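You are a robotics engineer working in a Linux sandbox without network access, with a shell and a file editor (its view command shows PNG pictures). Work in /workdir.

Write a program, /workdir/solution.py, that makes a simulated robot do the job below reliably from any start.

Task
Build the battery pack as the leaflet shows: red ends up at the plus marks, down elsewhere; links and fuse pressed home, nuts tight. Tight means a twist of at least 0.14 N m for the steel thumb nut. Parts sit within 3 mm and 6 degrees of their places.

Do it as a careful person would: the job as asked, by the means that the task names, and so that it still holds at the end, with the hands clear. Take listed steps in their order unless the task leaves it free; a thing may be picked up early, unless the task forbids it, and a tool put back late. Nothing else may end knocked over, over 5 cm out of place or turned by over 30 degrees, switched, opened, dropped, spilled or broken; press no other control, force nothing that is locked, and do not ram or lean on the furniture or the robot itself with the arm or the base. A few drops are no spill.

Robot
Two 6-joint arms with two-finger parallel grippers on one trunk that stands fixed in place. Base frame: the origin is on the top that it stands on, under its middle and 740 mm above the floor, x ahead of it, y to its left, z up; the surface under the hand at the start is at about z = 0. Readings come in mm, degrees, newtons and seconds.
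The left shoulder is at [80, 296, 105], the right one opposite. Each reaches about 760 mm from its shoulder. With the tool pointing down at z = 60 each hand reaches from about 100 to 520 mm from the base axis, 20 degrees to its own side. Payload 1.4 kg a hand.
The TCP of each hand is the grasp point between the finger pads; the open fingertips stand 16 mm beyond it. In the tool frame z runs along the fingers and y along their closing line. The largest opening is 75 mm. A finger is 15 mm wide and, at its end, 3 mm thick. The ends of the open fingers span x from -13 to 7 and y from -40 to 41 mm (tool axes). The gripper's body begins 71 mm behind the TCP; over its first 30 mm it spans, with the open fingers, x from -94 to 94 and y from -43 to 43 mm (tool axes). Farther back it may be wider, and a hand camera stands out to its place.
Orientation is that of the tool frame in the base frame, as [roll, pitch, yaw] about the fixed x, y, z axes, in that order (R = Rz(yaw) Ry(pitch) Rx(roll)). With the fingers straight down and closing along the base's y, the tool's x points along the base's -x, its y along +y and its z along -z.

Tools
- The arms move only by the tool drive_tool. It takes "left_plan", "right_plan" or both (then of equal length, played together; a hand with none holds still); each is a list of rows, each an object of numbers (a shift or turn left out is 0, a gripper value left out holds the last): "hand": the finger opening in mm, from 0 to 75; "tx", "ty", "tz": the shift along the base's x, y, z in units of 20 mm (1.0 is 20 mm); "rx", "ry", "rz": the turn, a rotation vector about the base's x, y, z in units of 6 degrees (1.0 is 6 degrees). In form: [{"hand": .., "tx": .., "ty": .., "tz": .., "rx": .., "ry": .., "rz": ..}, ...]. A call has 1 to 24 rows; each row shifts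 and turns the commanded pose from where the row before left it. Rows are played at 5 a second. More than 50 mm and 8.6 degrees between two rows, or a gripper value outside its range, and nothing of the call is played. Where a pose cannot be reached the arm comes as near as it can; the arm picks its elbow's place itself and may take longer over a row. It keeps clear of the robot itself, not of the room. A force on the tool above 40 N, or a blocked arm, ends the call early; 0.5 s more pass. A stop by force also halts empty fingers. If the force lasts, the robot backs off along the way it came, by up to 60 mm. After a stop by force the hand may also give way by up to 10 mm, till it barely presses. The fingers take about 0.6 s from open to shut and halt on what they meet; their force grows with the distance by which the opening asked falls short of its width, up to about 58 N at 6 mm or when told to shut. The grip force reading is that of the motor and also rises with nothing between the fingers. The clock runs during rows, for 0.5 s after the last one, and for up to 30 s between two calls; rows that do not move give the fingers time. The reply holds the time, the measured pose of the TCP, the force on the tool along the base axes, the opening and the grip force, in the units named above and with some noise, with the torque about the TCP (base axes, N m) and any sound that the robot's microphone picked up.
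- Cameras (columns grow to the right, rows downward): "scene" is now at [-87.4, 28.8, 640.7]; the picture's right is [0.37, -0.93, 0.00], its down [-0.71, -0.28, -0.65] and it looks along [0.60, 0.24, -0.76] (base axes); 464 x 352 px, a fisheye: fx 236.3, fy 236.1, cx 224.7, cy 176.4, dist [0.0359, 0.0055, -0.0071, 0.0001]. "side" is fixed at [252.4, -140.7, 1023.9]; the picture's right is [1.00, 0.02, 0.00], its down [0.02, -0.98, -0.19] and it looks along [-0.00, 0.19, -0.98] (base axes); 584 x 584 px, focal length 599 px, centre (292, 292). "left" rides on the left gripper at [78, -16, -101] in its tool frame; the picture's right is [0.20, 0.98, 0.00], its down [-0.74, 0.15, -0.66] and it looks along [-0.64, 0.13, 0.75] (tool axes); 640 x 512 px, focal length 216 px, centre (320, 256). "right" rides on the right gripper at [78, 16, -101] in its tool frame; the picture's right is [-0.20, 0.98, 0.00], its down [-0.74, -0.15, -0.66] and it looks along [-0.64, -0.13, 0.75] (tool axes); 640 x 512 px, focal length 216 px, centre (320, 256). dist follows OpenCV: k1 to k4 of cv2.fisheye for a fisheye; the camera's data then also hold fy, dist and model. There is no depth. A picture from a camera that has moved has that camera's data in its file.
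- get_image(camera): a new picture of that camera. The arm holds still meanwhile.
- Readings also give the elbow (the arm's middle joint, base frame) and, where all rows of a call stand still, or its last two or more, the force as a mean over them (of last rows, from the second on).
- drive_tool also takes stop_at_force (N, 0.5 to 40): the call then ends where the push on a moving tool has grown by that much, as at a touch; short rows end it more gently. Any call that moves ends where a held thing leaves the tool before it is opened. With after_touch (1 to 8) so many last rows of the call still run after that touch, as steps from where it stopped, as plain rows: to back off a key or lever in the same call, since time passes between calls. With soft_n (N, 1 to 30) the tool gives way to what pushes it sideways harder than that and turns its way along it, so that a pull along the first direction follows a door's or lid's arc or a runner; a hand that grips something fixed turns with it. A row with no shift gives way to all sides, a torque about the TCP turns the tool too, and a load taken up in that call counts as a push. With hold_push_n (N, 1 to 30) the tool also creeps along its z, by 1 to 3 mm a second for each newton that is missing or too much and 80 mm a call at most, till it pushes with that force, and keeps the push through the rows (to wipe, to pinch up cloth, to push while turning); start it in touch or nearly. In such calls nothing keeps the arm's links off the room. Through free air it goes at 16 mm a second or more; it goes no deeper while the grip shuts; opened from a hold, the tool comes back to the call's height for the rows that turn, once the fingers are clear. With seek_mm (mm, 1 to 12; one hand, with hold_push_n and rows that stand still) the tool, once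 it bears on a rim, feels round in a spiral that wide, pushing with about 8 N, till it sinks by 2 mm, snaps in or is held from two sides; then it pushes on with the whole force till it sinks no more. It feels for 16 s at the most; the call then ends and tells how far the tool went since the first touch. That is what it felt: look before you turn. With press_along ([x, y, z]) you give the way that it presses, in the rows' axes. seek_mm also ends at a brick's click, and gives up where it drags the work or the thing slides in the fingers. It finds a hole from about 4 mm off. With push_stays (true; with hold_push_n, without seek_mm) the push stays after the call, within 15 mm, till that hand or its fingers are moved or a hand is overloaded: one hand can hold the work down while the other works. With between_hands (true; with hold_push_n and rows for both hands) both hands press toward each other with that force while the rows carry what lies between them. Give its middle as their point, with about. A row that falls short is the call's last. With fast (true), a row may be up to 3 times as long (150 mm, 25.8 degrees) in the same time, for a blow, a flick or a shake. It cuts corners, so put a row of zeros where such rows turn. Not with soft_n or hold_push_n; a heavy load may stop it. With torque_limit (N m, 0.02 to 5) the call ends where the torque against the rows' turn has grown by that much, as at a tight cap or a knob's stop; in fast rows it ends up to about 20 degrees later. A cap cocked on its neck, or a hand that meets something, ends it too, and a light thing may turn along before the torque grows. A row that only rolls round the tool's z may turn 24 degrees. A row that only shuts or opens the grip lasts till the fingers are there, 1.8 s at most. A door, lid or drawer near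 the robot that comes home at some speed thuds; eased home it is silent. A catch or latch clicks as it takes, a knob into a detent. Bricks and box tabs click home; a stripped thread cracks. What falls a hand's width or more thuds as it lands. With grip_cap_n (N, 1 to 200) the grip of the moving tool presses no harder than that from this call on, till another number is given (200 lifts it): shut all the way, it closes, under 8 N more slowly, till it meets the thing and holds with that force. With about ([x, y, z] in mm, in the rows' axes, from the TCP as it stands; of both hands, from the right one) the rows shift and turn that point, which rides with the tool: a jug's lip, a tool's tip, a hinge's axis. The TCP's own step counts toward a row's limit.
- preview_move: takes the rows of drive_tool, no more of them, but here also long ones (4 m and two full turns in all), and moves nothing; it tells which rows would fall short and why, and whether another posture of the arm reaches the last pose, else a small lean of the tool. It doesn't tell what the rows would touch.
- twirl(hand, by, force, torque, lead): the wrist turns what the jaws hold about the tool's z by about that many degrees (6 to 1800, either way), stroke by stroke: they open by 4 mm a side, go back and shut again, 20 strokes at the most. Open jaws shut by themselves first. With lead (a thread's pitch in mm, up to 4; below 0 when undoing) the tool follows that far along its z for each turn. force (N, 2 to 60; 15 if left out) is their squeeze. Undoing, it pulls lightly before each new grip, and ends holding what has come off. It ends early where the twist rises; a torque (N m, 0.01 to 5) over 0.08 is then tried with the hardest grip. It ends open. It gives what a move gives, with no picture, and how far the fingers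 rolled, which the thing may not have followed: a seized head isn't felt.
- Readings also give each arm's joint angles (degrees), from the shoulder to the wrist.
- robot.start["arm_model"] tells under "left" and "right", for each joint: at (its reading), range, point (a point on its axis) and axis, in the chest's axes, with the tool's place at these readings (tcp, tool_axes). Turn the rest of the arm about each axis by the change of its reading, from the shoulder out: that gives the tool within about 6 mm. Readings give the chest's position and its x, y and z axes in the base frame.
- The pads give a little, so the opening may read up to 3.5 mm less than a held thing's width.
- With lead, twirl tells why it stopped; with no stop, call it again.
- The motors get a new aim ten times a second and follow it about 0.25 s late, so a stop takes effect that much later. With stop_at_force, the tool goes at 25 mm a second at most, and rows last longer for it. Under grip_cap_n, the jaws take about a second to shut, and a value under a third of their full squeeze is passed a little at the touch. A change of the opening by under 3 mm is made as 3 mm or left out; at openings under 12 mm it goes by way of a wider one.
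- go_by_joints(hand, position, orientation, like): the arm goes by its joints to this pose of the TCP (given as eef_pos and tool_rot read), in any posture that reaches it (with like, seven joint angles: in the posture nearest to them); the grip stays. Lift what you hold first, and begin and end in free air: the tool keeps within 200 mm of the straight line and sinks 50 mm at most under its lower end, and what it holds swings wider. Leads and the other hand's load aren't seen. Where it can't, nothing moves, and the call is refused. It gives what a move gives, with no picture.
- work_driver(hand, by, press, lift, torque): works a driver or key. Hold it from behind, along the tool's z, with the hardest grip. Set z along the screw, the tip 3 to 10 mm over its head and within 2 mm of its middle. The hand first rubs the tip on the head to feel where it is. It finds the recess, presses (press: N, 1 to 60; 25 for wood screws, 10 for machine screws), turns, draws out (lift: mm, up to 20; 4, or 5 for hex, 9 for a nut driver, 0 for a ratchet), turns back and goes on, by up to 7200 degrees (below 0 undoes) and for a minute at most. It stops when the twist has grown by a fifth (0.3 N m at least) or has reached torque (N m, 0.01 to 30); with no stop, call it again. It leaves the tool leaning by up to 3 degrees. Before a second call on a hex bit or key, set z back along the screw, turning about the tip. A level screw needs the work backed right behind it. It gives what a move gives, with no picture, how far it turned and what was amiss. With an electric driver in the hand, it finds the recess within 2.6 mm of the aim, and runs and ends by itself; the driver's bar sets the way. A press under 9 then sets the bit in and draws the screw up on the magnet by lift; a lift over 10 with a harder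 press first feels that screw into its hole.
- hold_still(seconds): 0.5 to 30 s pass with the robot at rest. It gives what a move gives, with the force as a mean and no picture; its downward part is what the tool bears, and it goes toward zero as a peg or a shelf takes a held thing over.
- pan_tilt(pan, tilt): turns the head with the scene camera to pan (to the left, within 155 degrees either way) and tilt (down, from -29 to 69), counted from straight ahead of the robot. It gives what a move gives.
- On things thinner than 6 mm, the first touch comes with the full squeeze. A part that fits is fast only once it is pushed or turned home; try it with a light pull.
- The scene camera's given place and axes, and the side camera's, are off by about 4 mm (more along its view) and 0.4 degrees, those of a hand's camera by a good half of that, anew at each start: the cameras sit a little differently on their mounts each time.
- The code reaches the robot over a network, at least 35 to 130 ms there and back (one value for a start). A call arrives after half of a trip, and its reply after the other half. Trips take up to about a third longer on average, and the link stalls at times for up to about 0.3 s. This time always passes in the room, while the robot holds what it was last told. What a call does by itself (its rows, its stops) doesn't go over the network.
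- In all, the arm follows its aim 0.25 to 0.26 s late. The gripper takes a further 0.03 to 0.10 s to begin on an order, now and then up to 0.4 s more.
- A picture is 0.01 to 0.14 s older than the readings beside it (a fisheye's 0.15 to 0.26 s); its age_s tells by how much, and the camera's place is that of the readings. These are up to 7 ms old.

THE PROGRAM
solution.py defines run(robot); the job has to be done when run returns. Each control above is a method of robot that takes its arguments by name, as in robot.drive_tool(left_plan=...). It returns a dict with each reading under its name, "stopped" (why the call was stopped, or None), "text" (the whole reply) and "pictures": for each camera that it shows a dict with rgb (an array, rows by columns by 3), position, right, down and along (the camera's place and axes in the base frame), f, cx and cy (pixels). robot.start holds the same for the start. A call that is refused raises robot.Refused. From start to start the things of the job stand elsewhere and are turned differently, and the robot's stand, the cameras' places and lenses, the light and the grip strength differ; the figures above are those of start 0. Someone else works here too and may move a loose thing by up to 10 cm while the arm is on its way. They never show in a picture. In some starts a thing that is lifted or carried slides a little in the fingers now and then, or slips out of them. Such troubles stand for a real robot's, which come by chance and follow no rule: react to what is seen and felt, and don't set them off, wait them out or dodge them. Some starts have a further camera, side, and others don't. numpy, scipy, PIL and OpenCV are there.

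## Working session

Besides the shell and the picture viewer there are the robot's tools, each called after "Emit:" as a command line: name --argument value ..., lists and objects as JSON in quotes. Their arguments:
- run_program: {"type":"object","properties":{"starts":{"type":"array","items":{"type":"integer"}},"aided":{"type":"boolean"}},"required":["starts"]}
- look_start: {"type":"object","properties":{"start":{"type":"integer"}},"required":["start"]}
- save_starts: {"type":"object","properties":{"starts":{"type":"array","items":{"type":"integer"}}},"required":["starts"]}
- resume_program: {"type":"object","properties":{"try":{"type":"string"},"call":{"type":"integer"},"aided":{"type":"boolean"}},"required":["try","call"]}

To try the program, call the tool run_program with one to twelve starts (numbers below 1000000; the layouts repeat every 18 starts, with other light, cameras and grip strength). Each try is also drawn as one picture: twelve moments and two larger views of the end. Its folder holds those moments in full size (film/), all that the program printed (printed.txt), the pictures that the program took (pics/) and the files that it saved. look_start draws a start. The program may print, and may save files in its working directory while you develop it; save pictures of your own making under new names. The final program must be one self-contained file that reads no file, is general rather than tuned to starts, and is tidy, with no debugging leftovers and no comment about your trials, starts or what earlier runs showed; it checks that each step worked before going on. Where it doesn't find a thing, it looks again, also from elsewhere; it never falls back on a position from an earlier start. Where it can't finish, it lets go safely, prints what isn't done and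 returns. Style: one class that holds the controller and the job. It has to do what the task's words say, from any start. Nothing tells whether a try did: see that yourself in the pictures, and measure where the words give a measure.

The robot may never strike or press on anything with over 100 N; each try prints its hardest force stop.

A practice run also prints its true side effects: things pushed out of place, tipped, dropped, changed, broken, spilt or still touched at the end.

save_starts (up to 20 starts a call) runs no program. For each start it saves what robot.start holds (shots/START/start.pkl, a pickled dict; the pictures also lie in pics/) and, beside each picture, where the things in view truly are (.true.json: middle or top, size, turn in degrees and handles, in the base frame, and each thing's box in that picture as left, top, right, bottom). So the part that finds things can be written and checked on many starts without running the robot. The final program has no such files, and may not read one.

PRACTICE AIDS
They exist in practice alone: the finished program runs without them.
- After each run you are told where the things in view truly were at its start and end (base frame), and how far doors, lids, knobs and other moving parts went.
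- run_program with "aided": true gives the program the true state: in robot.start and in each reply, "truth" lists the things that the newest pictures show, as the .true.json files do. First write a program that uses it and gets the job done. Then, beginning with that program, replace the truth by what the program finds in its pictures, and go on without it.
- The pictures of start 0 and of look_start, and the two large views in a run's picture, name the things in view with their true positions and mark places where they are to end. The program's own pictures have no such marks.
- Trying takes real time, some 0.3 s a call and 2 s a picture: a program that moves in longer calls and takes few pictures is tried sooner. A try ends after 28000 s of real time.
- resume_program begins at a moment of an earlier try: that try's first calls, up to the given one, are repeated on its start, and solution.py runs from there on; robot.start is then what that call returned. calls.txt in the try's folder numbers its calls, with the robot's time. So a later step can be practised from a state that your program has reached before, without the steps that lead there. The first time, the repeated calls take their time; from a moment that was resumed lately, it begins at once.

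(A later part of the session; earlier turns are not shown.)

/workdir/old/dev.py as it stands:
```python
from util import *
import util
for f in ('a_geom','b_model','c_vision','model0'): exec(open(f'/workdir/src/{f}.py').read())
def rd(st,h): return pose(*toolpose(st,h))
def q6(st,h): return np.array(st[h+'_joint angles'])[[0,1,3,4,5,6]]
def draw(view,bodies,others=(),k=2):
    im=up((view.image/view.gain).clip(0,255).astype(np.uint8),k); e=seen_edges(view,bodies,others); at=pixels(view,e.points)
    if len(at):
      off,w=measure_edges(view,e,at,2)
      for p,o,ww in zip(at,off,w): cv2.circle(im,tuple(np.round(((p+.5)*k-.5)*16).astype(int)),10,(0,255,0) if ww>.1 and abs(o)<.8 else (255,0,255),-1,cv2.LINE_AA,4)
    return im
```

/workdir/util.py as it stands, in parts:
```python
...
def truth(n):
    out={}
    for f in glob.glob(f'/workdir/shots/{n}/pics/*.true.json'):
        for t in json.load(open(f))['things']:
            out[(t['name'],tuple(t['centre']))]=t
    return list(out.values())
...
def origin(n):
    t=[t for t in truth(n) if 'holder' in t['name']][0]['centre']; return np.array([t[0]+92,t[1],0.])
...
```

```bash
cd /workdir && cat src/c2_find.py; cat t9.py dev.py
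```

```text
# ---------------------------------------------------------------- finding parts

WORK_LOW, WORK_HIGH = np.array([-390.0, -560, 0]), np.array([300.0, 580, 125])
SIDEWAYS, UPSIDE_DOWN = spin(x=90), spin(x=180)


def looks(paint, anchor, size, rests, headings):
    """How a kind is searched for: the paint and size of a telling blob, its place, and ways to lie."""
    ways = [spin(z=heading) @ rest for rest in rests for heading in
            ([0] if abs(rest[2, 2]) > 0.99 and headings == "round" else range(0, 360, 10))]
    return SimpleNamespace(paint=paint, anchor=np.array(anchor, float), size=size, rests=rests, ways=np.array(ways))


LOOKS = {
    "cell": looks("red", (0, 0, 60), (5, 26), [np.eye(4), SIDEWAYS, UPSIDE_DOWN], "round"),
    "holder": looks("white", (0, 0, 6), (45, 150), [np.eye(4), UPSIDE_DOWN], "all"),
    "link": looks("orange", (0, 0, 4), (9, 45), [SIDEWAYS, UPSIDE_DOWN, np.eye(4), spin(x=135), spin(x=50)], "all"),
    "spacer": looks("black", (0, 0, 7), (7, 20), [np.eye(4), SIDEWAYS], "round"),
    "board": looks("green", (0, 0, 2), (25, 120), [np.eye(4), spin(x=0, y=25), spin(y=-25), UPSIDE_DOWN], "all"),
    "nut": looks("steel", (0, 0, 10), (5, 26), [np.eye(4), SIDEWAYS, UPSIDE_DOWN], "round"),
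    "fuse": looks("fuse", (0, 0, 4), (6, 24), [SIDEWAYS, spin(x=55), spin(x=125), UPSIDE_DOWN], "all")}


def paint_map(view):
    """The paint of each pixel; grey that stands out from its surroundings counts as steel."""
    if not hasattr(view, "paints"):
        colours = view.image / view.gain.astype(np.float32)
        view.paints = classify(colours)
        grey = np.isin(view.paints, [CODE["plate"], CODE["white"]])
        level = np.clip(colours[..., 0] * 0.8, 0, 255).astype(np.uint8)
        view.steel = grey & (level > 1.1 * cv2.medianBlur(level, 41) + 4)
    return view.paints


def corners(solid):
    if not solid.round:
        return np.array(list(itertools.product(*zip(solid.low, solid.high))))
    ring = np.exp(2j * np.pi * np.arange(10) / 10) * (solid.high[0] - solid.low[0]) / 1.92
    middle = (solid.low + solid.high) / 2
    return np.vstack([np.c_[middle[0] + ring.real, middle[1] + ring.imag, np.full(10, z)]
                      for z in (solid.low[2], solid.high[2])])


def known_map(view, bodies, paint):
    """Where the bodies cover the view: their range in each pixel, and the pixels that may have this paint."""
    reach, explained = np.full(view.image.shape[:2], 1e5, np.float32), np.zeros(view.image.shape[:2], np.uint8)
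    kin = {"black": ("black", "pit", "shade", "hand", "fins", "white"), "white": ("white", "paper"),
           "steel": tuple(PAINT), "red": ("red", "orange"), "orange": ("red", "orange")}.get(paint, (paint,))
    eye, drawn = view.frame[:3, 3], []
    for form, frame in bodies:
        for solid in form.solids:
            points = apply(frame, corners(solid))
            if ((points - eye) @ view.frame[:3, 2]).min() > 8:
                hull = cv2.convexHull(np.round(pixels(view, points)).astype(np.int32))
                drawn.append((np.linalg.norm(points.mean(0) - eye), hull, solid.paint))
    for distance, hull, own in sorted(drawn, key=lambda entry: -entry[0]):
        cv2.fillConvexPoly(reach, hull, float(distance))
        if own in kin:
            cv2.fillConvexPoly(explained, hull, 1)
    return reach, cv2.dilate(explained, np.ones((3, 3))) > 0


def evidence(view, bodies, paint):
    """The blobs of a paint that no known body explains, as a map and as a list of centres and sizes."""
    paints = paint_map(view)
    reach, explained = known_map(view, bodies + view.own, paint)
    mask = ((view.steel if paint == "steel" else paints == CODE[paint]) & ~explained).astype(np.uint8)
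    if paint in ("steel", "green", "white"):
        mask = cv2.morphologyEx(mask, cv2.MORPH_CLOSE, np.ones((5, 5)))
    outlines = [line for line in cv2.findContours(mask, cv2.RETR_EXTERNAL, cv2.CHAIN_APPROX_SIMPLE)[0]
                if cv2.contourArea(line) > 4]
    filled = cv2.drawContours(np.zeros_like(mask), outlines, -1, 1, cv2.FILLED)
    moments = [cv2.moments(line) for line in outlines]
    return SimpleNamespace(view=view, reach=reach, explained=explained, filled=filled,
                           depth=cv2.distanceTransform(filled, cv2.DIST_L2, 3),
                           blobs=[(m["m10"] / m["m00"], m["m01"] / m["m00"], m["m00"] ** 0.5 + 1) for m in moments])


def lookup(proof, points):
    """Rows and columns of world points in a view, and whether the view should show them."""
    view = proof.view
    at = pixels(view, points)
    shown = in_picture(view, at, 1)
    column, row = np.moveaxis(np.where(shown[..., None], np.round(at), 0).astype(int), -1, 0)
    return row, column, shown & (proof.reach[row, column] > np.linalg.norm(points - view.frame[:3, 3], axis=-1) - 6)


def seeds(kind, proofs, free):
    """Places, best first, at which the rays through a kind's blobs meet in several views."""
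    heights, lines, (least, most) = np.arange(2.0, WORK_HIGH[2], 2), [], LOOKS[kind].size
    for proof in proofs:
        view = proof.view
        for x, y, size in proof.blobs:
            line = on_level(view, np.tile((x, y), (len(heights), 1)), heights)
            depth = (line - view.frame[:3, 3]) @ view.frame[:3, 2]
            fits = (size * depth > least * view.f) & (size * depth < 1.4 * most * view.f)
            fits &= ((line > WORK_LOW) & (line < WORK_HIGH)).all(1)
            if fits.any():
                lines.append(np.where(fits[:, None], line, 1e4))
    if not lines:
        return []
    lines = np.array(lines)
    votes, hits = np.zeros(lines.shape[:2]), np.zeros(lines.shape[:2])
    for proof in proofs:
        row, column, shown = lookup(proof, lines)
        depth = proof.depth[row, column]
        hits += shown & (depth > 0)
        votes += shown * np.where(depth > 0, 1 + 0.08 * np.minimum(depth, 6), np.where(proof.explained[row, column], 0, -0.7))
    votes[(hits < 2) | (lines[..., 0] > 5e3)] = -9
    best, found = votes.argmax(1), []
    for k in np.argsort(-votes.max(1)):
        point = lines[k, best[k]]
        if votes[k, best[k]] > 0.8 and all(np.linalg.norm(point - other) > 0.5 * most for other in found) and free(point):
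            found.append(point)
    return found


def probes(kind):
    """Points just under the coloured skin of a kind, with their paints."""
    form = SHAPES[kind]
    middle = ((form.low + form.high) / 2)[form.owner]
    inset = form.points - np.clip(form.points - middle, -1, 1)
    points = np.vstack([inset, (inset + middle) / 2])[np.tile(form.bulky[form.owner], 2)]
    paints = np.tile(form.paint[form.owner], 2)[np.tile(form.bulky[form.owner], 2)]
    few = np.linspace(0, len(points) - 1, 60).astype(int)
    return points[few], paints[few]


def agreement(kind, proofs, frames):
    """For each pose of a part, how well the views show its paints there: 0 to 1."""
    points, paints = probes(kind)
    points, total, count = apply(frames, points), 0.0, 1e-6
    for proof in proofs:
        row, column, shown = lookup(proof, points)
        seen = proof.view.paints[row, column]
        match = np.where(seen == paints, 1, 0.7 * (np.isin(seen, paints) | (proof.filled[row, column] > 0)))
        total, count = total + np.where(shown, match, 0.4).sum(1), count + len(paints)
    return total / count


def views_of(point, views, bodies, count):
    """The views that show a point best: near, unhidden and from different sides."""
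    ranked = []
    for view in views:
        way = point - view.frame[:3, 3]
        if in_picture(view, pixels(view, point), 8):
            hidden = trace(bodies + view.own, view.frame[:3, 3], unit(way)[None])[0][0] < np.linalg.norm(way) - 12
            ranked.append([(way @ view.frame[:3, 2] + np.linalg.norm(way)) * (1 + hidden + 0.3 * (not view.sure)),
                           unit(way), view])
    chosen = []
    while ranked and len(chosen) < count:
        _, way, view = ranked.pop(int(np.argmin([entry[0] for entry in ranked])))
        chosen.append(view)
        for entry in ranked:
            entry[0] *= 1 + 0.8 * np.exp(-np.sum((entry[1] - way) ** 2) / 0.3 ** 2)
    return chosen


def level_doubt(frame, across, height, tilt, heading):
    """Covariance, in a body's own axes, of doubts that are given in the world's."""
    return carry_cover(doubt(across, across, height, tilt, tilt, heading), pose(rotation=frame[:3, :3]))


def laid_flat(kind, frame):
    """The pose made exact, if the part very nearly rests on a level surface; else None."""
    for rest in LOOKS[kind].rests:
        down = rest[2, :3] * (np.sign(rest[2, :3] @ frame[2, :3]) if abs(rest[2, 2]) < 0.01 or kind == "spacer" else 1)
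        if SHAPES[kind].round.all() and abs(rest[2, 2]) < 0.01:
            down = unit(frame[2, :3] * (1, 1, 0))
        lean = np.cross(frame[:3, :3] @ down, UP)
        if np.abs(rest[2, :3]).max() < 0.99 or down @ frame[2, :3] < np.cos(np.radians(FLAT_WITHIN.get(kind, 3))):
            continue
        middle = apply(frame, (SHAPES[kind].least + SHAPES[kind].most) / 2)
        flat = pose(middle, turn(np.degrees(lean))) @ pose(-middle) @ frame
        lowest = apply(flat, SHAPES[kind].points)[:, 2].min() - 0.15
        for level in (0.0, PLATE_TOP, 18.0):
            if abs(lowest - level) < 1.6:
                return moved(flat, (0, 0, level - lowest))
    return None


FLAT_WITHIN = {"spacer": 9, "nut": 10, "fuse": 6, "board": 1, "holder": 1}


def fit_resting(kind, frame, views, others, spans):
    """Fits a part that lies about to the views, and lays it flat where it is nearly so."""
    form = SHAPES[kind]
    found = align(views, [(form, frame)], others, frame, doubt(4, 8), spans)
    flat = laid_flat(kind, found.frame)
    if flat is not None:
        level = align(views, [(form, flat)], others, flat, level_doubt(flat, 2, 0.2, 0.2, 4), (2, 2))
        if level.score > found.score - 0.08:
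            level.flat = True
            return level
    found.flat = False
    return found


def search(kind, views, bodies, others, free, wanted, random):
    """Up to so many parts of a kind, beside the known bodies, that the views show."""
    proofs, guide, found = [evidence(view, bodies, LOOKS[kind].paint) for view in views], LOOKS[kind], []
    middle = (SHAPES[kind].least + SHAPES[kind].most) / 2
    for seed in seeds(kind, proofs, free)[:2 * wanted + 6]:
        if any(distance_to(SHAPES[kind], apply(inverse(fit.frame), [seed]))[0] < 3 for fit in found):
            continue
        known = others + [(SHAPES[kind], fit.frame) for fit in found]
        best = views_of(seed, views, known, 5)
        near = [proof for proof in proofs if any(proof.view is view for view in best)]
        frames = pose(seed) @ guide.ways @ pose(-guide.anchor)
        scores, starts = agreement(kind, near, frames), []
        for k in np.argsort(-scores):
            if len(starts) < 4 and all(apart(frames[k], other)[1] > 25 for other in starts):
                starts.append(frames[k])
        fits = []
        for frame in starts:
            for scale in (1.0, 0.6, 0.35):
                moves = scale * random.normal(size=(90, 6)) * np.repeat([1.5 + 0.08 * guide.size[1], 6], 3)
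                tries = np.array([frame] + [frame @ pose(middle) @ untwist(move) @ pose(-middle) for move in moves])
                merit = agreement(kind, near, tries)
                frame = tries[np.argmax(merit)]
            fits.append((merit.max(), frame))
        top = max(merit for merit, _ in fits)
        frames = [frame for merit, frame in fits if merit > max(0.45, top - 0.08)]
        frames += starts[:1] if kind in ("nut", "spacer") and frames else []
        fits = [fit_resting(kind, frame, best[:4], known, (5, 4, 3, 2, 2)) for frame in frames]
        fits = [fit for fit in fits if fit.count > 25 and free(apply(fit.frame, middle))]
        if fits:
            fit = max(fits, key=lambda fit: fit.score + 0.06 * fit.flat)
            if fit.score > 0.5 and not any(
                    np.linalg.norm(apply(fit.frame, middle) - apply(other.frame, middle)) < 8 for other in found):
                found.append(fit)
        if sum(fit.score > 0.72 for fit in found) >= wanted:
            break
    return sorted(found, key=lambda fit: -fit.score)[:wanted]


def leaflet_in(views):
    """The pose of the leaflet's stand, from the line where its paper meets the mat; None if unseen."""
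    x, y = np.meshgrid(np.arange(136.0, 216, 2), np.arange(-300.0, 301, 10))
    points, paper = np.stack([x, y, 0 * x], -1), np.zeros(x.shape)
    for view in views:
        at = pixels(view, points)
        shown = in_picture(view, at)
        seen = paint_map(view)[tuple(np.where(shown[..., None], np.round(at), 0).astype(int)[..., ::-1].transpose(2, 0, 1))]
        paper += shown * (np.isin(seen, [CODE["white"], CODE["plate"]]) * 1.0 - (seen == CODE["mat"]))
    paper = np.clip(paper, -2, 2)
    tries = [(foot, slope, middle) for foot in range(142, 205, 2) for slope in np.linspace(-0.12, 0.12, 17)
             for middle in range(-80, 81, 10)]
    merit = [(paper * (np.abs(y - middle) < 210) * (x > foot - slope * (y - middle))).sum() for foot, slope, middle in tries]
    foot, slope, middle = tries[int(np.argmax(merit))]
    return shift(foot - 1, middle) @ spin(z=np.degrees(slope)) @ spin(y=14) if max(merit) > 300 else None
from dev import *
import sys
def loaded(n):
    d=survey(n); b=builder(n); b.world=d['world']
    for h in HANDS:
        for k in ('flaws','flaw_cover','sightings','given_mount','mount'): setattr(b.arms[h],k,getattr(d['arms'][h],k))
    b.views=d['views']; b.fingers=d['fingers']; return b
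if __name__=='__main__':
  for n in [int(a) for a in sys.argv[1:]] or SURVEYED:
    b=loaded(n); t=time.time(); L=leaflet_in(b.views); b.leaflet=L if L is not None else b.leaflet; t1=time.time()
    b.detect(b.views); O=origin(n); out={}
    for p in b.parts:
        c=apply(p.frame,(p.form.least+p.form.most)/2); T=[np.linalg.norm(np.array(x['centre'])-O-c) for x in truth(n) if x['name'].endswith(p.kind)]
        tilt=np.degrees(np.arccos(np.clip(p.frame[2,2],-1,1)))
        out.setdefault(p.kind,[]).append(('%.1f'%min(T) if T and min(T)<3 else '(%d,%d,%d)'%tuple(c))+'/%d'%(100*p.score)+('' if p.flat and tilt<1 else '%s%d'%('f' if p.flat else 't',round(tilt))))
    print(n,twist(b.leaflet)[[0,1,5]],'%.0fs'%(time.time()-t1),' | '.join(k+('!!' if len(out.get(k,[]))<NEEDED[k] else '')+' '+' '.join(out.get(k,[])) for k in NEEDED))
    pickle.dump((b.parts,b.leaflet),open(f'/workdir/v/parts{n}.pkl','wb'))
from util import *
from core import *
import time
np.set_printoptions(suppress=True,precision=1,linewidth=200)
class Fake:
    def __init__(s,n): s.start=load(n)
def builder(n):
    b=PackBuilder(Fake(n)); b.world=shift(*origin(n)); return b
def survey(n):
    d=pickle.load(open(sorted(glob.glob(f'/workdir/runs/*_start{n}/survey.pkl'))[-1],'rb'))
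    for v in d['views']+d['fingers']: v.image=v.image.astype(np.float32)
    return d
def show(v,g=.7): return (255*(v.image/v.gain/255).clip(0,1)**g).astype(np.uint8)
def patchview(v,c,size,k,up_=UP):
    c=np.array(c,float); z=unit(c-v.frame[:3,3]); y=-unit(up_-z*(up_@z)); x=np.cross(y,z); s=np.arange(-size,size,1/k)
    Gd=c+s[None,:,None]*x+s[:,None,None]*y; return (255*(sample(v.image,pixels(v,Gd))/v.gain/255).clip(0,1)**.75).astype(np.uint8)
def over(v,bodies,c,size=30,k=5,others=()):
    c=np.array(c,float); im=patchview(v,c,size,k); z=unit(c-v.frame[:3,3]); y=-unit(UP-z*z[2]); x=np.cross(y,z)
    if not bodies: return im
    e=seen_edges(v,bodies,others); eye=v.frame[:3,3]; d=e.points-eye; p=eye+d*(((c-eye)@z)/(d@z))[:,None]-c
    for a,b in zip(p@x,p@y): cv2.circle(im,(int((a+size)*k),int((b+size)*k)),1,(0,255,0),-1)
    return im
def nearest(views,c,n=3):
    c=np.array(c,float); out=[]
    for v in views:
        d=c-v.frame[:3,3]
        if in_picture(v,pixels(v,c),20) and trace(v.own,v.frame[:3,3],unit(d)[None])[2][0]<0: out.append((d@v.frame[:3,2],len(out),v))
    return [v for *_,v in sorted(out)[:n]]
SURVEYED=[0,1,2,3,5,6,7,8,10,13,14,16]
```

```bash
cd /workdir && cat src/e1_motion.py src/e2_look.py tails/survey.py devlog.py build.py util.py
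```

```text
class Setback(Exception):
    """A step did not go as planned; the part is looked for and tried anew."""


class PackBuilder:
    """Drives both arms, keeps a model of the table and builds the pack."""

    def __init__(self, robot):
        self.robot = robot
        self.random = np.random.default_rng(1)
        self.world = shift(320)
        self.arms = {hand: SimpleNamespace(
            flaws=np.zeros(len(FLAW_SPREAD)), flaw_cover=np.diag(FLAW_SPREAD ** 2), sightings=[], nudge=None,
            gains=[], part=None) for hand in HANDS}
        self.note(robot.start)
        for hand, arm in self.arms.items():
            arm.given_mount = inverse(arm.read) @ camera_frame(robot.start["pictures"][hand])
            arm.mount = arm.given_mount
        self.plus = PLUS_LAYOUT
        self.base = base_shape(self.plus)
        self.leaflet = shift(145) @ spin(y=14)
        self.parts, self.views, self.surveyed = [], [], False

    # ------------------------------------------------------------ where the arms are

    def note(self, reply):
        """Takes the readings from a reply of the robot."""
        self.reply = reply
        for hand, arm in self.arms.items():
            rotation = Rotation.from_euler("xyz", reply[hand + "_tool_rot"], degrees=True).as_matrix()
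            arm.read, arm.width = pose(reply[hand + "_eef_pos"], rotation), reply[hand + "_width"]
            arm.q = joints_for(hand, arm.read)
        return reply

    def nudge(self, hand, q):
        """What the last picture showed beyond the model of the arm; it fades as the arm moves on."""
        if self.arms[hand].nudge is None:
            return np.eye(4)
        there, miss = self.arms[hand].nudge
        return untwist(miss * np.exp(-np.sum((q - there) ** 2) / 35 ** 2))

    def tool(self, hand):
        """The true pose of the tool in the world."""
        arm = self.arms[hand]
        return inverse(self.world) @ flawed_chain(hand, arm.q, arm.flaws)[0] @ self.nudge(hand, arm.q)

    def postures(self, hand, tools):
        """The joint readings at which the model of the arm has these tool poses."""
        flaws = self.arms[hand].flaws
        true = joints_for(hand, inverse(foot_flaw(hand, flaws)) @ self.world @ tools @ inverse(untwist(flaws[24:])))
        return true - joint_flaws(hand, true - joint_flaws(hand, true - flaws[:6], flaws), flaws)

    def posture(self, hand, tool):
        q = self.postures(hand, tool)
        if joint_room(q) < -1.5:
            raise Setback("the %s hand does not reach there" % hand)
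        return self.postures(hand, tool @ inverse(self.nudge(hand, q)))

    # ------------------------------------------------------------ what is in the way

    def landmarks(self):
        return [(form, np.eye(4)) for form in [self.base] + FIXTURE]

    def scenery(self):
        fixed = [(form, np.eye(4)) for form in [TABLE] + FITTINGS + ROOM]
        return fixed + [(LEAFLET, self.leaflet), (STAND, inverse(self.world))]

    def resting(self, but=None):
        """The parts that no hand holds."""
        return [(part.form, part.frame) for part in self.parts if part is not but and part.hand is None]

    def obstacles(self, but=None):
        unseen = [] if self.surveyed else [(shape([box((-300, 200), 420, (0, 78), "mat", edges=False)]), np.eye(4))]
        return self.landmarks() + self.scenery() + self.resting(but) + unseen

    def balls(self, hand, q, width, load=None):
        """Balls that fill the arm at postures (n, 6), with a load of (shape, pose in the tool)."""
        tool, centres, lines = flawed_chain(hand, q, self.arms[hand].flaws)
        local, radii = gripper_balls(hand, round(width))
        if load is not None:
            points = load[0].points[::len(load[0].points) // 60 + 1]
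            local, radii = np.vstack([local, apply(load[1], points)]), np.r_[radii, np.full(len(points), 1.5)]
        points = np.concatenate([apply(tool, local), arm_balls(centres, lines)[:, 2:]], 1)
        return apply(inverse(self.world), points), np.r_[radii, ARM_RADII[2:]]

    def load(self, hand):
        part = self.arms[hand].part
        return None if part is None else (part.form, part.in_hand)

    def gaps(self, hand, q, width, bodies):
        """Clearance of the arm with its load, at postures (n, 6), from the bodies and the other arm."""
        other = self.arms[OTHER[hand]]
        centres, radii = self.balls(hand, q, width, self.load(hand))
        theirs, their_radii = self.balls(OTHER[hand], other.q[None], other.width, self.load(OTHER[hand]))
        gaps = clearance(centres, radii, bodies)
        near = ball_gaps(centres[:, ::6], radii[::6], theirs[0, ::3], their_radii[::3]) < 130
        gaps[near] = np.minimum(gaps[near], ball_gaps(centres[near], radii, theirs[0], their_radii))
        return gaps

    # ------------------------------------------------------------ moving

    def drive(self, hand, rows, **options):
        """Plays rows with one hand; returns why the robot stopped them, if it did."""
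        return self.note(self.robot.drive_tool(**{hand + "_plan": rows}, **options))["stopped"]

    def rows_through(self, hand, postures, pace):
        """Rows that lead through these postures by at most pace mm each."""
        rows, last = [], self.arms[hand].read
        for goal in chain(hand, np.array(postures))[0]:
            step = np.r_[goal[:3, 3] - last[:3, 3], angles(goal[:3, :3] @ last[:3, :3].T)]
            count = int(max(np.linalg.norm(step[:3]) / pace, np.linalg.norm(step[3:]) / min(8, pace / 2))) + 1
            rows += [dict(zip(("tx", "ty", "tz", "rx", "ry", "rz"), (step / count / np.repeat([20, 6], 3)).tolist()))
                     for _ in range(count)]
            last = goal
        return rows

    def follow(self, hand, postures, pace, width=None, **options):
        rows = self.rows_through(hand, postures, pace)
        if width is not None:
            rows[0]["hand"] = float(width)
        for first in range(0, len(rows), 24):
            stopped = self.drive(hand, rows[first:first + 24], **options)
            if stopped:
                return stopped
        return None

    def steps(self, hand, start, goal, pace):
        """Postures on the straight line of the joints, about pace mm apart."""
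        tools = chain(hand, np.linspace(start, goal, 7))[0]
        moves = twist(inverse(tools[:-1]) @ tools[1:])
        length = 6 * max(np.linalg.norm(moves[:, :3], axis=1).max(), 4 * np.linalg.norm(moves[:, 3:], axis=1).max())
        return np.linspace(start, goal, int(length / pace) + 2)[1:]

    def route(self, hand, goal, width):
        """Postures to pass on a way to the goal that keeps clear of everything."""
        start, bodies = self.arms[hand].q, self.obstacles()
        ends = np.array([start, goal])
        end_gaps, end_places = self.gaps(hand, ends, width, bodies), chain(hand, ends)[0][:, :3, 3]

        def clear(q):
            away = np.linalg.norm(chain(hand, q)[0][:, None, :3, 3] - end_places, axis=2)
            return self.gaps(hand, q, width, bodies) >= np.minimum(13, (end_gaps - 1.5 + 0.12 * away).min(1))

        def length(a, b):
            return np.linalg.norm((a - b) * (1, 1, 0.8, 0.6, 0.6, 0.4), axis=-1)

        if clear(self.steps(hand, start, goal, 9)).all():
            return [goal]
        middle = (start + goal) / 2
        lifts = [(0, -lift, bend * lift, tip * lift, 0, 0) for lift in (7, 15, 28) for bend, tip in ((0, 0), (-0.8, 1))]
        nodes = np.vstack([q + lifts for q in (start, middle, goal)] + [
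            PARKED, middle - (0, 20, 10, 0, 0, 0) + self.random.normal(size=(60, 6)) * (22, 20, 20, 25, 20, 25)])
        nodes = nodes[joint_room(nodes) > 1]
        nodes = np.vstack([goal, nodes[clear(nodes)]])

        def onward(here):
            for k, node in enumerate(nodes):
                yield (length(here, node) + 3, 1.5 * length(node, goal), k or None,
                       lambda node=node: node if clear(self.steps(hand, here, node, 9)).all() else None)

        found = cheapest(start, onward, 400)
        if found is None:
            raise Setback("no clear way for the %s hand" % hand)
        return found[1]

    def travel(self, hand, goal, width=None):
        """Takes the arm through free air to a posture, setting the opening on the way."""
        arm = self.arms[hand]
        if width is None and np.abs(goal - arm.q).max() < 1:
            return
        stops = [arm.q] + self.route(hand, goal, max(arm.width, width or 0))
        path = [q for a, b in zip(stops, stops[1:]) for q in [*self.steps(hand, a, b, 30), b]]
        stopped = self.follow(hand, path, 45, width)
        if stopped:
            raise Setback("the %s hand was stopped on its way: %s" % (hand, stopped))

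    def slide(self, hand, tool, pace=10, **options):
        """Moves the tool along a straight line; returns why it was stopped, if it was."""
        start = self.tool(hand)
        count = int(apart(start, tool)[0] / 25) + 1
        path = [self.posture(hand, between(start, tool, (k + 1) / count)) for k in range(count)]
        return self.follow(hand, path, pace, **options)

    def settle(self, hand, tool, within=0.4, point=(0, 0, TIP)):
        """Nudges the tool, against the friction of the joints, until a point of it is in place."""
        for _ in range(7):
            now = self.tool(hand)
            if np.linalg.norm(apply(now, point) - apply(tool, point)) < within and apart(now, tool)[1] < 0.7:
                return
            self.slide(hand, tool)

    def park(self, hand):
        if np.abs(self.arms[hand].q - PARKED).max() > 4:
            self.travel(hand, PARKED)

    # ------------------------------------------------------------ taking pictures

    def find_fixture(self):
        """Finds the fixture with the head's camera; this sets the world frame."""
        for pan, tilt in ((0, 60), (-20, 55), (20, 55), (0, 45)):
            self.note(self.robot.pan_tilt(pan=pan, tilt=tilt))
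            picture = self.robot.get_image(camera="scene")["pictures"]["scene"]
            found = fixture_in(make_view(picture, camera_frame(picture)), self.landmarks())
            if found.score > 0.35:
                self.world = found.frame
                return
        raise Setback("the fixture is not in sight")

    def hand_bodies(self, hand):
        """A gripper and what it holds, as bodies in the world."""
        tool, part = self.tool(hand), self.arms[hand].part
        held = [] if part is None else [(part.form, tool @ part.in_hand)]
        return [(gripper_shape(round(self.arms[hand].width)), tool)] + held

    def look(self, hand):
        """Takes a picture and works out from the fixture in it where the hand truly is."""
        arm = self.arms[hand]
        picture = self.robot.get_image(camera=hand)["pictures"][hand]
        arm.read = camera_frame(picture) @ inverse(arm.given_mount)
        arm.q, arm.nudge = joints_for(hand, arm.read), None
        view = make_view(picture, np.eye(4))
        view.hand, view.gain = hand, np.median(arm.gains[-9:], axis=0) if arm.gains else np.full(3, 0.85)
        slopes = flaw_slopes(hand, arm.q[None], arm.flaws)[1][0]
        cover = slopes @ arm.flaw_cover @ slopes.T + doubt(0.8, 0.15)
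        others = self.scenery() + self.resting() + self.hand_bodies(OTHER[hand])
        found = register(view, self.tool(hand), arm.mount, self.hand_bodies(hand), self.landmarks(), others, cover)
        view.cover, view.sure = found.cover, found.sure
        if found.sure:
            arm.gains.append(view.gain)
            arm.sightings.append((arm.q, self.world @ found.frame, inverse(found.cover + doubt(0.35, 0.07))))
            arm.flaws, arm.flaw_cover = fit_flaws(hand, arm.sightings[-150:], arm.flaws)
            arm.nudge = arm.q, twist(inverse(self.tool(hand)) @ found.frame)
        view.tool, view.width = self.tool(hand), arm.width
        view.frame, view.own = view.tool @ arm.mount, self.hand_bodies(hand)
        return view

    def viewpoint(self, hand, point, distance, unlike=(), width=OPEN):
        """A posture from which the camera sees the point, unlike the given directions; or None."""
        arm, cameras, ways = self.arms[hand], [], []
        aim = pose(rotation=axes(arm.mount[:3, :3].T @ (-0.3, 0, 1), (1, 0, 0)))
        for heading, lean, roll in itertools.product(range(0, 360, 30), (12, 30, 48), range(0, 360, 30)):
            way = turn((0, 0, heading)) @ turn((0, lean, 0)) @ UP
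            cameras.append(pose(point + distance * way, axes(-way, (1, 0, 0))) @ spin(z=roll))
            ways.append(way)
        q, ways = self.postures(hand, np.array(cameras) @ inverse(arm.mount @ aim)), np.array(ways)
        cost = np.linalg.norm(q - arm.q, axis=1) / 60 + np.abs(q[:, 5]) / 60 + np.abs(q[:, 4] - 90) / 50 - 2 * ways[:, 2]
        for other in unlike:
            cost += 4 * np.exp(-np.sum((ways - other) ** 2, axis=1) / 0.45 ** 2)
        order = [k for k in np.argsort(cost) if joint_room(q[k]) > 4]
        bodies = self.obstacles()
        for first in range(0, len(order), 20):
            some = order[first:first + 20]
            hidden = trace(bodies[:len(bodies) - (not self.surveyed)], point, ways[some])[0]
            good = (self.gaps(hand, q[some], width, bodies) > 15) & ((hidden > distance) | (hidden < 12))
            if good.any():
                return q[some[good.argmax()]]
        return None

    def look_at(self, hand, point, distance, unlike=()):
        """Goes to see a point, from farther off if need be; returns the view or None."""
        width = None if self.arms[hand].part or self.arms[hand].width > OPEN - 3 else OPEN
        for extra in (0, 50, 110, 190):
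            goal = self.viewpoint(hand, np.array(point, float), distance + extra, unlike, width or self.arms[hand].width)
            if goal is not None:
                self.travel(hand, goal, width)
                return self.look(hand)
        return None

    def survey(self):
        """Pictures of the whole workplace from both hands."""
        views = []
        tours = {"left": [(0, 40), (-20, 110), (90, 130), (80, 250), (-20, 270), (-130, 250), (-130, 130), (-60, 40)],
                 "right": [(0, -60), (90, -30), (80, -160), (10, -190), (20, -290), (-130, -300), (-220, -230),
                           (-200, -110), (-80, -150)]}
        for hand in HANDS:
            self.park(hand)
        for hand, tour in tours.items():
            ways = []
            for x, y in tour:
                view = self.look_at(hand, (x, y, 30), 215, ways[-2:])
                if view is not None:
                    views.append(view)
                    ways.append(unit(view.frame[:3, 3] - (x, y, 30)))
            self.park(hand)
        return views

    def calibrate(self, hand, views):
        """Finds from the fingers in these views how the camera truly sits on the gripper."""
        arm = self.arms[hand]
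        views = [view for view in views if view.hand == hand]
        mount = fit_mount(views, moved(arm.mount, arm.flaws[24:27]))
        change, arm.mount, arm.nudge = arm.mount @ inverse(mount), mount, None
        arm.sightings = [(q, tool @ change, weight) for q, tool, weight in arm.sightings]
        arm.flaws, arm.flaw_cover = fit_flaws(hand, arm.sightings, arm.flaws)
        for view in views:
            view.own = [(form, frame @ change) for form, frame in view.own]

    def free_place(self, point):
        """Whether a loose part can be at this point: before the leaflet and inside nothing known."""
        local = apply(inverse(self.leaflet), point)
        behind = local[0] > 0 and abs(local[1]) < 215
        bodies = self.landmarks() + [(form, np.eye(4)) for form in FITTINGS] + self.resting()
        return not behind and point[2] > 0.5 and clearance(point[None, None], np.zeros(1), bodies)[0] > 1

    def detect(self, views):
        """Adds the parts that are missing from the model and that these views show."""
        for kind in ("holder", "board", "cell", "link", "fuse", "spacer", "nut"):
            missing = NEEDED[kind] - sum(part.kind == kind for part in self.parts)
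            if missing > 0:
                bodies = self.landmarks()[:1] + self.landmarks()[2:] + [(form, np.eye(4)) for form in FITTINGS] + self.resting()
                others = self.landmarks() + self.scenery() + self.resting()
                for fit in search(kind, views, bodies, others, self.free_place, missing, self.random):
                    self.parts.append(SimpleNamespace(kind=kind, form=SHAPES[kind], frame=fit.frame, flat=fit.flat,
                                                      score=fit.score, hand=None, place=None, setbacks=0))

import sys; sys.path.insert(0,'/workdir')
from devlog import *
_reg=register
def register(view,tool,*a):
    t=time.process_time(); f=_reg(view,tool,*a); print('reg',f.sure,'%.2f %d'%(f.score,f.count),twist(inverse(tool)@f.frame),'%.2fs'%(time.process_time()-t)); return f
@logged
def run(robot):
    b=PackBuilder(robot); b.find_fixture(); print(twist(b.world))
    fingers=[]
    for h in HANDS: b.park(h)
    for h,y in (('left',100),('right',-110)):
        T=pose((-190,y,135),turn((0,0,np.degrees(np.arctan2(*(apply(b.world,(-100,y,0))-ARM_FOOT[h])[1::-1]))))@turn((0,175,0)))
        for dx in range(0,200,10):
            if joint_room(b.postures(h,shift(dx)@T))>3: break
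        T=shift(dx)@T
        b.travel(h,b.posture(h,T),75)
        for w in (75,44,18,0):
            b.drive(h,[{'hand':w}]+[{}]*2); v=b.look(h); v.width=b.arms[h].width; fingers.append(pack(v))
        b.park(h)
    views=b.survey()
    for h in HANDS: print(b.arms[h].flaws)
    pickle.dump(dict(views=[pack(v) for v in views],fingers=fingers,arms=b.arms,world=b.world),open('survey.pkl','wb'))
import pickle,time,sys,os,contextlib,traceback
import numpy as np
class Tap:
    """wraps robot: counts calls, logs replies"""
    def __init__(s,robot): s._r=robot; s.start=robot.start; s.Refused=robot.Refused; s.n=0; s.t=0; s.npic=0; s.real=0
    def __getattr__(s,name):
        f=getattr(s._r,name)
        def call(**k):
            t=time.time(); r=f(**k); s.n+=1; s.real+=time.time()-t; s.t=r.get('time',s.t); s.npic+=name=='get_image'; s.last=r
            if r.get('stopped'): print('   [stop]',name,r['stopped'])
            return r
        return call
def pack(v):
    import copy
    v=copy.copy(v); v.image=v.image.astype(np.uint8); return v
def logged(fn):
    def run(robot):
        with open('out.txt','w',buffering=1) as f, contextlib.redirect_stdout(f):
            np.set_printoptions(suppress=True,precision=2,linewidth=200); tap=Tap(robot)
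            try: fn(tap)
            except Exception: traceback.print_exc(file=f); print('CRASH',traceback.format_exc()[-300:],file=sys.__stdout__)
        print('calls',tap.n,'pics',tap.npic,'sim %.0f cpu %.0f wait %.0f'%(tap.t,time.process_time(),tap.real))
    return run
import glob,sys
core=''.join(open(f).read() for f in sorted(glob.glob('/workdir/src/[a-z]*_*.py'),key=lambda f:(f.split('/')[-1][0],f.split('/')[-1][1]!='_',f)))
open('/workdir/core.py','w').write(core)
if len(sys.argv)>1: open('/workdir/solution.py','w').write(core+(open(f'/workdir/tails/{sys.argv[1]}.py').read() if sys.argv[1]!='final' else ''))
import numpy as np, cv2, pickle, json, glob, os
from PIL import Image
def load(n): return pickle.load(open(f'/workdir/shots/{n}/start.pkl','rb'))
def truth(n):
    out={}
    for f in glob.glob(f'/workdir/shots/{n}/pics/*.true.json'):
        for t in json.load(open(f))['things']:
            out[(t['name'],tuple(t['centre']))]=t
    return list(out.values())
def save(name,rgb): Image.fromarray(np.ascontiguousarray(rgb).astype(np.uint8)).save('/workdir/v/'+name+'.png')
def up(rgb,k): return cv2.resize(rgb,None,fx=k,fy=k,interpolation=cv2.INTER_CUBIC)
def mosaic(ims,cols):
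    h=max(i.shape[0] for i in ims); w=max(i.shape[1] for i in ims)
    rows=(len(ims)+cols-1)//cols
    M=np.zeros((rows*h,cols*w,3),np.uint8)
    for k,i in enumerate(ims):
        if i.ndim==2: i=np.dstack([i]*3)
        M[k//cols*h:k//cols*h+i.shape[0],k%cols*w:k%cols*w+i.shape[1]]=i
    return M
def ray(p,uv):
    u,v=uv; x=(u-p['cx'])/p['f']; y=(v-p['cy'])/p.get('fy',p['f'])
    if p.get('model')=='fisheye':
        td=np.hypot(x,y); t=td; k=p['dist']
        for _ in range(10): t=td/(1+k[0]*t**2+k[1]*t**4+k[2]*t**6+k[3]*t**8)
        s=np.tan(t)/td; x*=s; y*=s
    d=np.array(p['right'])*x+np.array(p['down'])*y+np.array(p['along']); return np.array(p['position']),d/np.linalg.norm(d)
def tri(*obs):
    A=np.zeros((3,3)); b=np.zeros(3)
    for p,uv in obs:
        o,d=ray(p,uv); M=np.eye(3)-np.outer(d,d); A+=M; b+=M@o
    return np.linalg.solve(A,b)
def onz(p,uv,z):
    o,d=ray(p,uv); return o+d*(z-o[2])/d[2]
def pics(run):
    d=glob.glob(f'/workdir/runs/{run}*')[0]
    return [l for l in pickle.load(open(d+'/log.pkl','rb')) if l[0]=='pic']
def rgb(l): return l[2]['pictures'][l[1]]['rgb']
def project(p,X):
    X=np.asarray(X,float)-p['position']; x=X@p['right']; y=X@p['down']; z=X@p['along']
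    if p.get('model')=='fisheye':
        r=np.hypot(x,y); t=np.arctan2(r,z); k=p['dist']; s=t*(1+k[0]*t**2+k[1]*t**4+k[2]*t**6+k[3]*t**8)/np.maximum(r,1e-9)
    else: s=1/np.maximum(z,1e-3)
    return np.stack([p['cx']+p['f']*x*s,p['cy']+p.get('fy',p['f'])*y*s],-1)
def origin(n):
    t=[t for t in truth(n) if 'holder' in t['name']][0]['centre']; return np.array([t[0]+92,t[1],0.])
def top(p,O,z,xr,yr,k,grid=20):
    xs=np.arange(xr[1],xr[0],-1/k); ys=np.arange(yr[1],yr[0],-1/k)
    G=np.stack(np.broadcast_arrays(xs[:,None],ys[None,:],z),-1)+O
    uv=project(p,G).astype(np.float32)-0.5
    im=cv2.remap(p['rgb'],uv[...,0],uv[...,1],cv2.INTER_CUBIC)
    return ticks(im,xr,yr,k,grid) if grid else im
def ticks(im,xr,yr,k,grid):
    im=np.ascontiguousarray(im).astype(np.uint8)
    for x in range(-600,600,grid):
        for y in range(-600,600,grid): cv2.circle(im,(int((yr[1]-y)*k),int((xr[1]-x)*k)),1,(0,255,255),-1)
        cv2.putText(im,str(x),(0,int((xr[1]-x)*k)+4),0,.4,(255,255,0),1); cv2.putText(im,str(x),(int((yr[1]-x)*k)-10,10),0,.4,(255,255,0),1)
    return im
from scipy.spatial.transform import Rotation as Rot
def toolpose(st,h): return np.array(st[h+'_eef_pos']),Rot.from_euler('xyz',st[h+'_tool_rot'],degrees=True).as_matrix()
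def plane(p,O,U,V,ur,vr,k,grid=10,gamma=.6):
    us=np.arange(ur[0],ur[1],1/k); vs=np.arange(vr[0],vr[1],1/k)
    G=O+us[None,:,None]*U+vs[:,None,None]*V
    uv=project(p,G).astype(np.float32)-0.5
    im=cv2.remap(p['rgb'],uv[...,0],uv[...,1],cv2.INTER_CUBIC); im=(255*(im/255.)**gamma).astype(np.uint8)
    for x in range(-600,600,grid):
        for y in range(-600,600,grid): cv2.circle(im,(int((x-ur[0])*k),int((y-vr[0])*k)),1,(0,255,255),-1)
        if x%(2*grid)==0: cv2.putText(im,str(x),(0,int((x-vr[0])*k)+4),0,.4,(255,0,0),1); cv2.putText(im,str(x),(int((x-ur[0])*k)-10,10),0,.4,(255,0,0),1)
    return im
```

View /workdir/start0/pics/000_side.png

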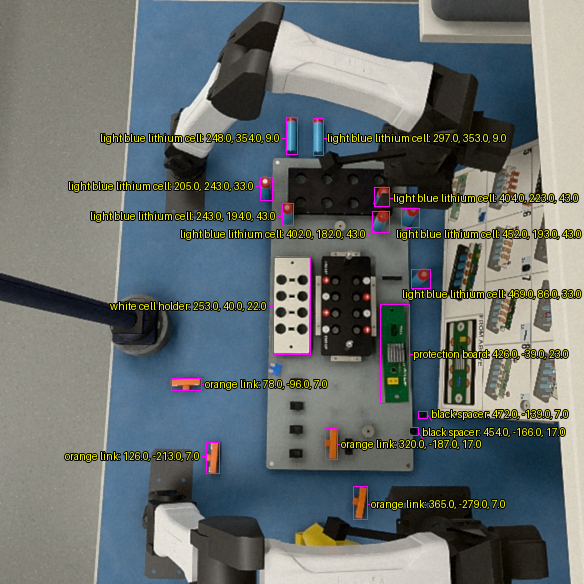

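```bash
cd /workdir && python build.py && python -c "
from dev import *
for n in range(18):
    O=origin(n); s=[]
    for t in sorted(truth(n),key=lambda t:t['name']):
        if 'cell' in t['name'] or 'holder' in t['name']: continue
        s.append('%s %s'%(t['name'][:6],np.round(np.array(t['centre'])-O).astype(int).tolist()))
    print(n,'; '.join(s))
print(truth(2)[0])
"
```

```text
0 black  [127, -179, 7]; black  [109, -206, 17]; orange [-25, -227, 17]; orange [20, -319, 7]; orange [-267, -136, 7]; orange [-219, -253, 7]; protec [81, -79, 23]
1 black  [69, -175, 17]; black  [32, -200, 17]; orange [-140, -138, 13]; orange [43, -290, 12]; orange [-19, -313, 7]; orange [-150, -248, 12]; protec [80, 0, 25]
2 black  [138, 41, 7]; black  [71, 110, 17]; orange [-229, -104, 7]; orange [39, -323, 7]; orange [-56, -128, 17]; protec [80, 0, 25]; steel  [37, -200, 17]
3 black  [123, -135, 7]; black  [42, -213, 17]; orange [-58, -139, 17]; orange [-7, -280, 7]; orange [-196, -174, 7]; orange [-128, -372, 7]; protec [115, 43, 16]
4 black  [131, 44, 7]; black  [108, -218, 17]; orange [-151, -176, 12]; orange [-2, -292, 9]; orange [-27, -195, 17]; orange [-145, -259, 12]; protec [80, 0, 25]
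5 black  [85, -128, 17]; black  [85, -211, 17]; orange [57, -342, 7]; orange [-227, -176, 7]; orange [-110, -163, 17]; orange [-49, -290, 9]; protec [80, 0, 25]
6 black  [33, -203, 17]; black  [0, -197, 17]; orange [9, -263, 17]; orange [-120, -137, 17]; orange [-62, -122, 17]; orange [-176, -271, 7]; protec [120, -78, 14]
7 black  [122, -200, 7]; black  [131, -15, 7]; orange [38, -243, 17]; orange [-57, -193, 17]; orange [-24, -319, 7]; orange [-117, -290, 7]; protec [80, 0, 25]
8 black  [42, -210, 17]; black  [119, -225, 6]; orange [-50, -185, 17]; orange [-31, -283, 7]; orange [-209, -204, 7]; orange [-168, -288, 7]; protec [80, 0, 25]
9 black  [107, -226, 17]; black  [90, -175, 17]; orange [-236, -101, 7]; orange [-224, -188, 7]; orange [-38, -115, 17]; orange [-98, -284, 13]; protec [80, 0, 25]
10 black  [47, -145, 17]; black  [35, -222, 17]; orange [-169, -101, 7]; orange [-50, -185, 17]; orange [-152, -157, 9]; orange [-182, -243, 7]; protec [80, 0, 25]
11 black  [47, -205, 17]; black  [82, -125, 17]; orange [-249, -107, 7]; orange [-129, -165, 17]; orange [-21, -318, 7]; orange [-252, -270, 7]; protec [80, 0, 25]
12 black  [116, 177, 7]; black  [102, -127, 17]; orange [-207, -110, 7]; orange [-36, -147, 17]; orange [-28, -286, 7]; orange [-42, -333, 7]; protec [94, 70, 24]
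13 black  [-16, -186, 17]; black  [47, -211, 17]; orange [-137, -117, 14]; orange [-66, -152, 17]; orange [-238, -136, 7]; orange [-122, -318, 7]; protec [80, 0, 25]
14 black  [-5, -163, 17]; black  [-12, 144, 17]; orange [-187, -100, 7]; orange [48, -256, 17]; orange [-139, -202, 14]; orange [-253, -235, 7]; protec [80, 0, 25]; steel  [75, -137, 17]
15 black  [86, -162, 17]; black  [58, 134, 17]; orange [-181, -210, 7]; orange [-16, -311, 7]; orange [-65, -180, 17]; orange [-134, -289, 12]; protec [80, 0, 25]
16 black  [53, -136, 17]; black  [91, -230, 17]; orange [-113, -184, 17]; orange [-2, -340, 7]; orange [-57, -170, 17]; orange [-196, -211, 7]; protec [80, 0, 25]
17 black  [99, 64, 17]; black  [66, 75, 17]; orange [54, -284, 9]; orange [-204, -101, 7]; orange [-143, -199, 7]; orange [-208, -245, 7]; protec [92, -113, 22]
{'name': 'light blue lithium cell', 'centre': [157.0, 216.0, 33.0], 'size': [18.0, 18.0, 65.0], 'yaw': -172.0, 'tilt': 0, 'foot_top_z': [0.0, 65.0]}
```

```bash
cd /workdir && export OMP_NUM_THREADS=1 OPENBLAS_NUM_THREADS=1; (python t9.py 0 1 2 3 5 6 > /tmp/a.txt 2>&1 &  python t9.py 7 8 10 13 14 16 > /tmp/b.txt 2>&1; wait); cat /tmp/a.txt /tmp/b.txt
```

```text
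0 [169.   30.   -4.3] 14s cell!! 0.3/76 0.5/76 0.5/68 0.5/66 0.4/63 0.3/59 0.5/51f90 | holder!!  | link!!  | spacer 0.5/84 0.4/79 | board 0.5/83t4 | nut!!  | fuse!! 
1 [171.  -50.   -0.9] 14s cell!! 0.3/65 0.4/65 0.3/62 0.4/60 0.3/59 0.3/54 0.3/50 | holder (-91,28,22)/66 | link!! 1.1/70f90 (46,-291,8)/58t16 | spacer (80,-36,23)/73f90 0.6/73 | board (80,0,13)/75t178 | nut!! (-17,-228,21)/72t178 | fuse!! 
2 [169. -50.   0.] 13s cell 0.3/70 0.3/67 0.3/66 0.3/66 0.4/65 0.2/60 0.3/60 0.3/52 | holder 0.3/96 | link!! 1.0/63f90 | spacer 0.6/87 0.4/83 | board (80,0,13)/76t179 | nut!! (122,-145,11)/59t96 | fuse (-19,-280,3)/50t52
3 [177.  -30.    2.6] 13s cell 0.3/78 0.4/74 0.3/72 0.4/72 0.3/69 0.3/69 0.5/65 0.4/60 | holder 0.2/95 | link!! 0.8/78f90 0.7/77f90 0.7/69f90 | spacer 0.5/76 0.6/75 | board!!  | nut!! (107,39,21)/54t100 | fuse!! 
5 [165.   10.    1.7] 14s cell!! 0.2/64 0.4/62 0.5/61 0.2/60 0.4/52 | holder (-91,-28,22)/71 | link!! (53,-341,9)/60t176 | spacer 0.3/83 0.5/80 | board 0.7/72t3 | nut!!  | fuse!! 
6 [175.  -40.   -3.4] 11s cell!! 0.3/66 0.4/62 0.3/61 0.3/58 0.3/50 | holder (116,-588,122)/62t14 | link!! 0.7/64f90 0.7/60f90 0.9/54f90 | spacer 0.4/78 0.4/75 | board!!  | nut!!  | fuse!! 
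7 [183.  -20.   -1.7] 14s cell 0.2/72 0.2/66 0.3/65 0.3/65 0.2/63 0.4/59 0.4/57 0.3/56 | holder!!  | link!! 0.7/64f90 | spacer 0.5/81 0.3/78 | board!!  | nut!! (74,3,31)/51t109 | fuse!! 
8 [179.  -50.   -0.9] 13s cell!! 0.3/79 0.5/78 0.4/72 0.4/67 0.4/65 0.5/65 0.4/56 | holder 0.2/96 | link!! 0.9/65f90 2.9/60t79 (-51,-182,12)/52t12 | spacer 0.9/80f90 0.5/74 | board!!  | nut (83,-2,27)/62f90 (79,105,29)/57t175 | fuse (58,-233,12)/68f90
10 [185.  20.   0.] 11s cell!! 0.3/71 0.4/69 0.5/69 0.3/66 0.3/57 0.3/55 | holder 0.2/96 | link!! 0.8/75f90 | spacer 0.5/79 0.5/77 | board (80,0,13)/80t178 | nut (65,-178,17)/68 (100,-186,19)/55f90 | fuse (-18,-251,12)/58f90
13 [165.  -40.   -5.1] 12s cell!! 0.3/75 0.3/73 0.2/65 0.4/54 0.3/54 0.4/53 0.3/51f90 | holder 0.2/96 | link!!  | spacer (80,-36,23)/81f90 0.3/65 | board (79,0,13)/77t178 | nut!!  | fuse!! 
14 [167.  -40.   -1.7] 13s cell!! 0.4/72 0.2/60 0.2/57 | holder!!  | link!! 0.5/50t83 | spacer 0.4/82 0.4/67 | board!!  | nut!! (83,1,30)/50t97 | fuse (-112,-165,13)/50t58
16 [181.   30.    0.9] 13s cell 0.3/67 0.3/65 0.2/65 0.3/63 0.3/61 0.3/57 0.4/56 0.2/54 | holder!!  | link!! 1.0/71f90 | spacer 0.5/85 0.6/72 | board!!  | nut (125,-183,9)/54f90 (80,-5,27)/53f90 | fuse (39,-267,17)/66t120
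```

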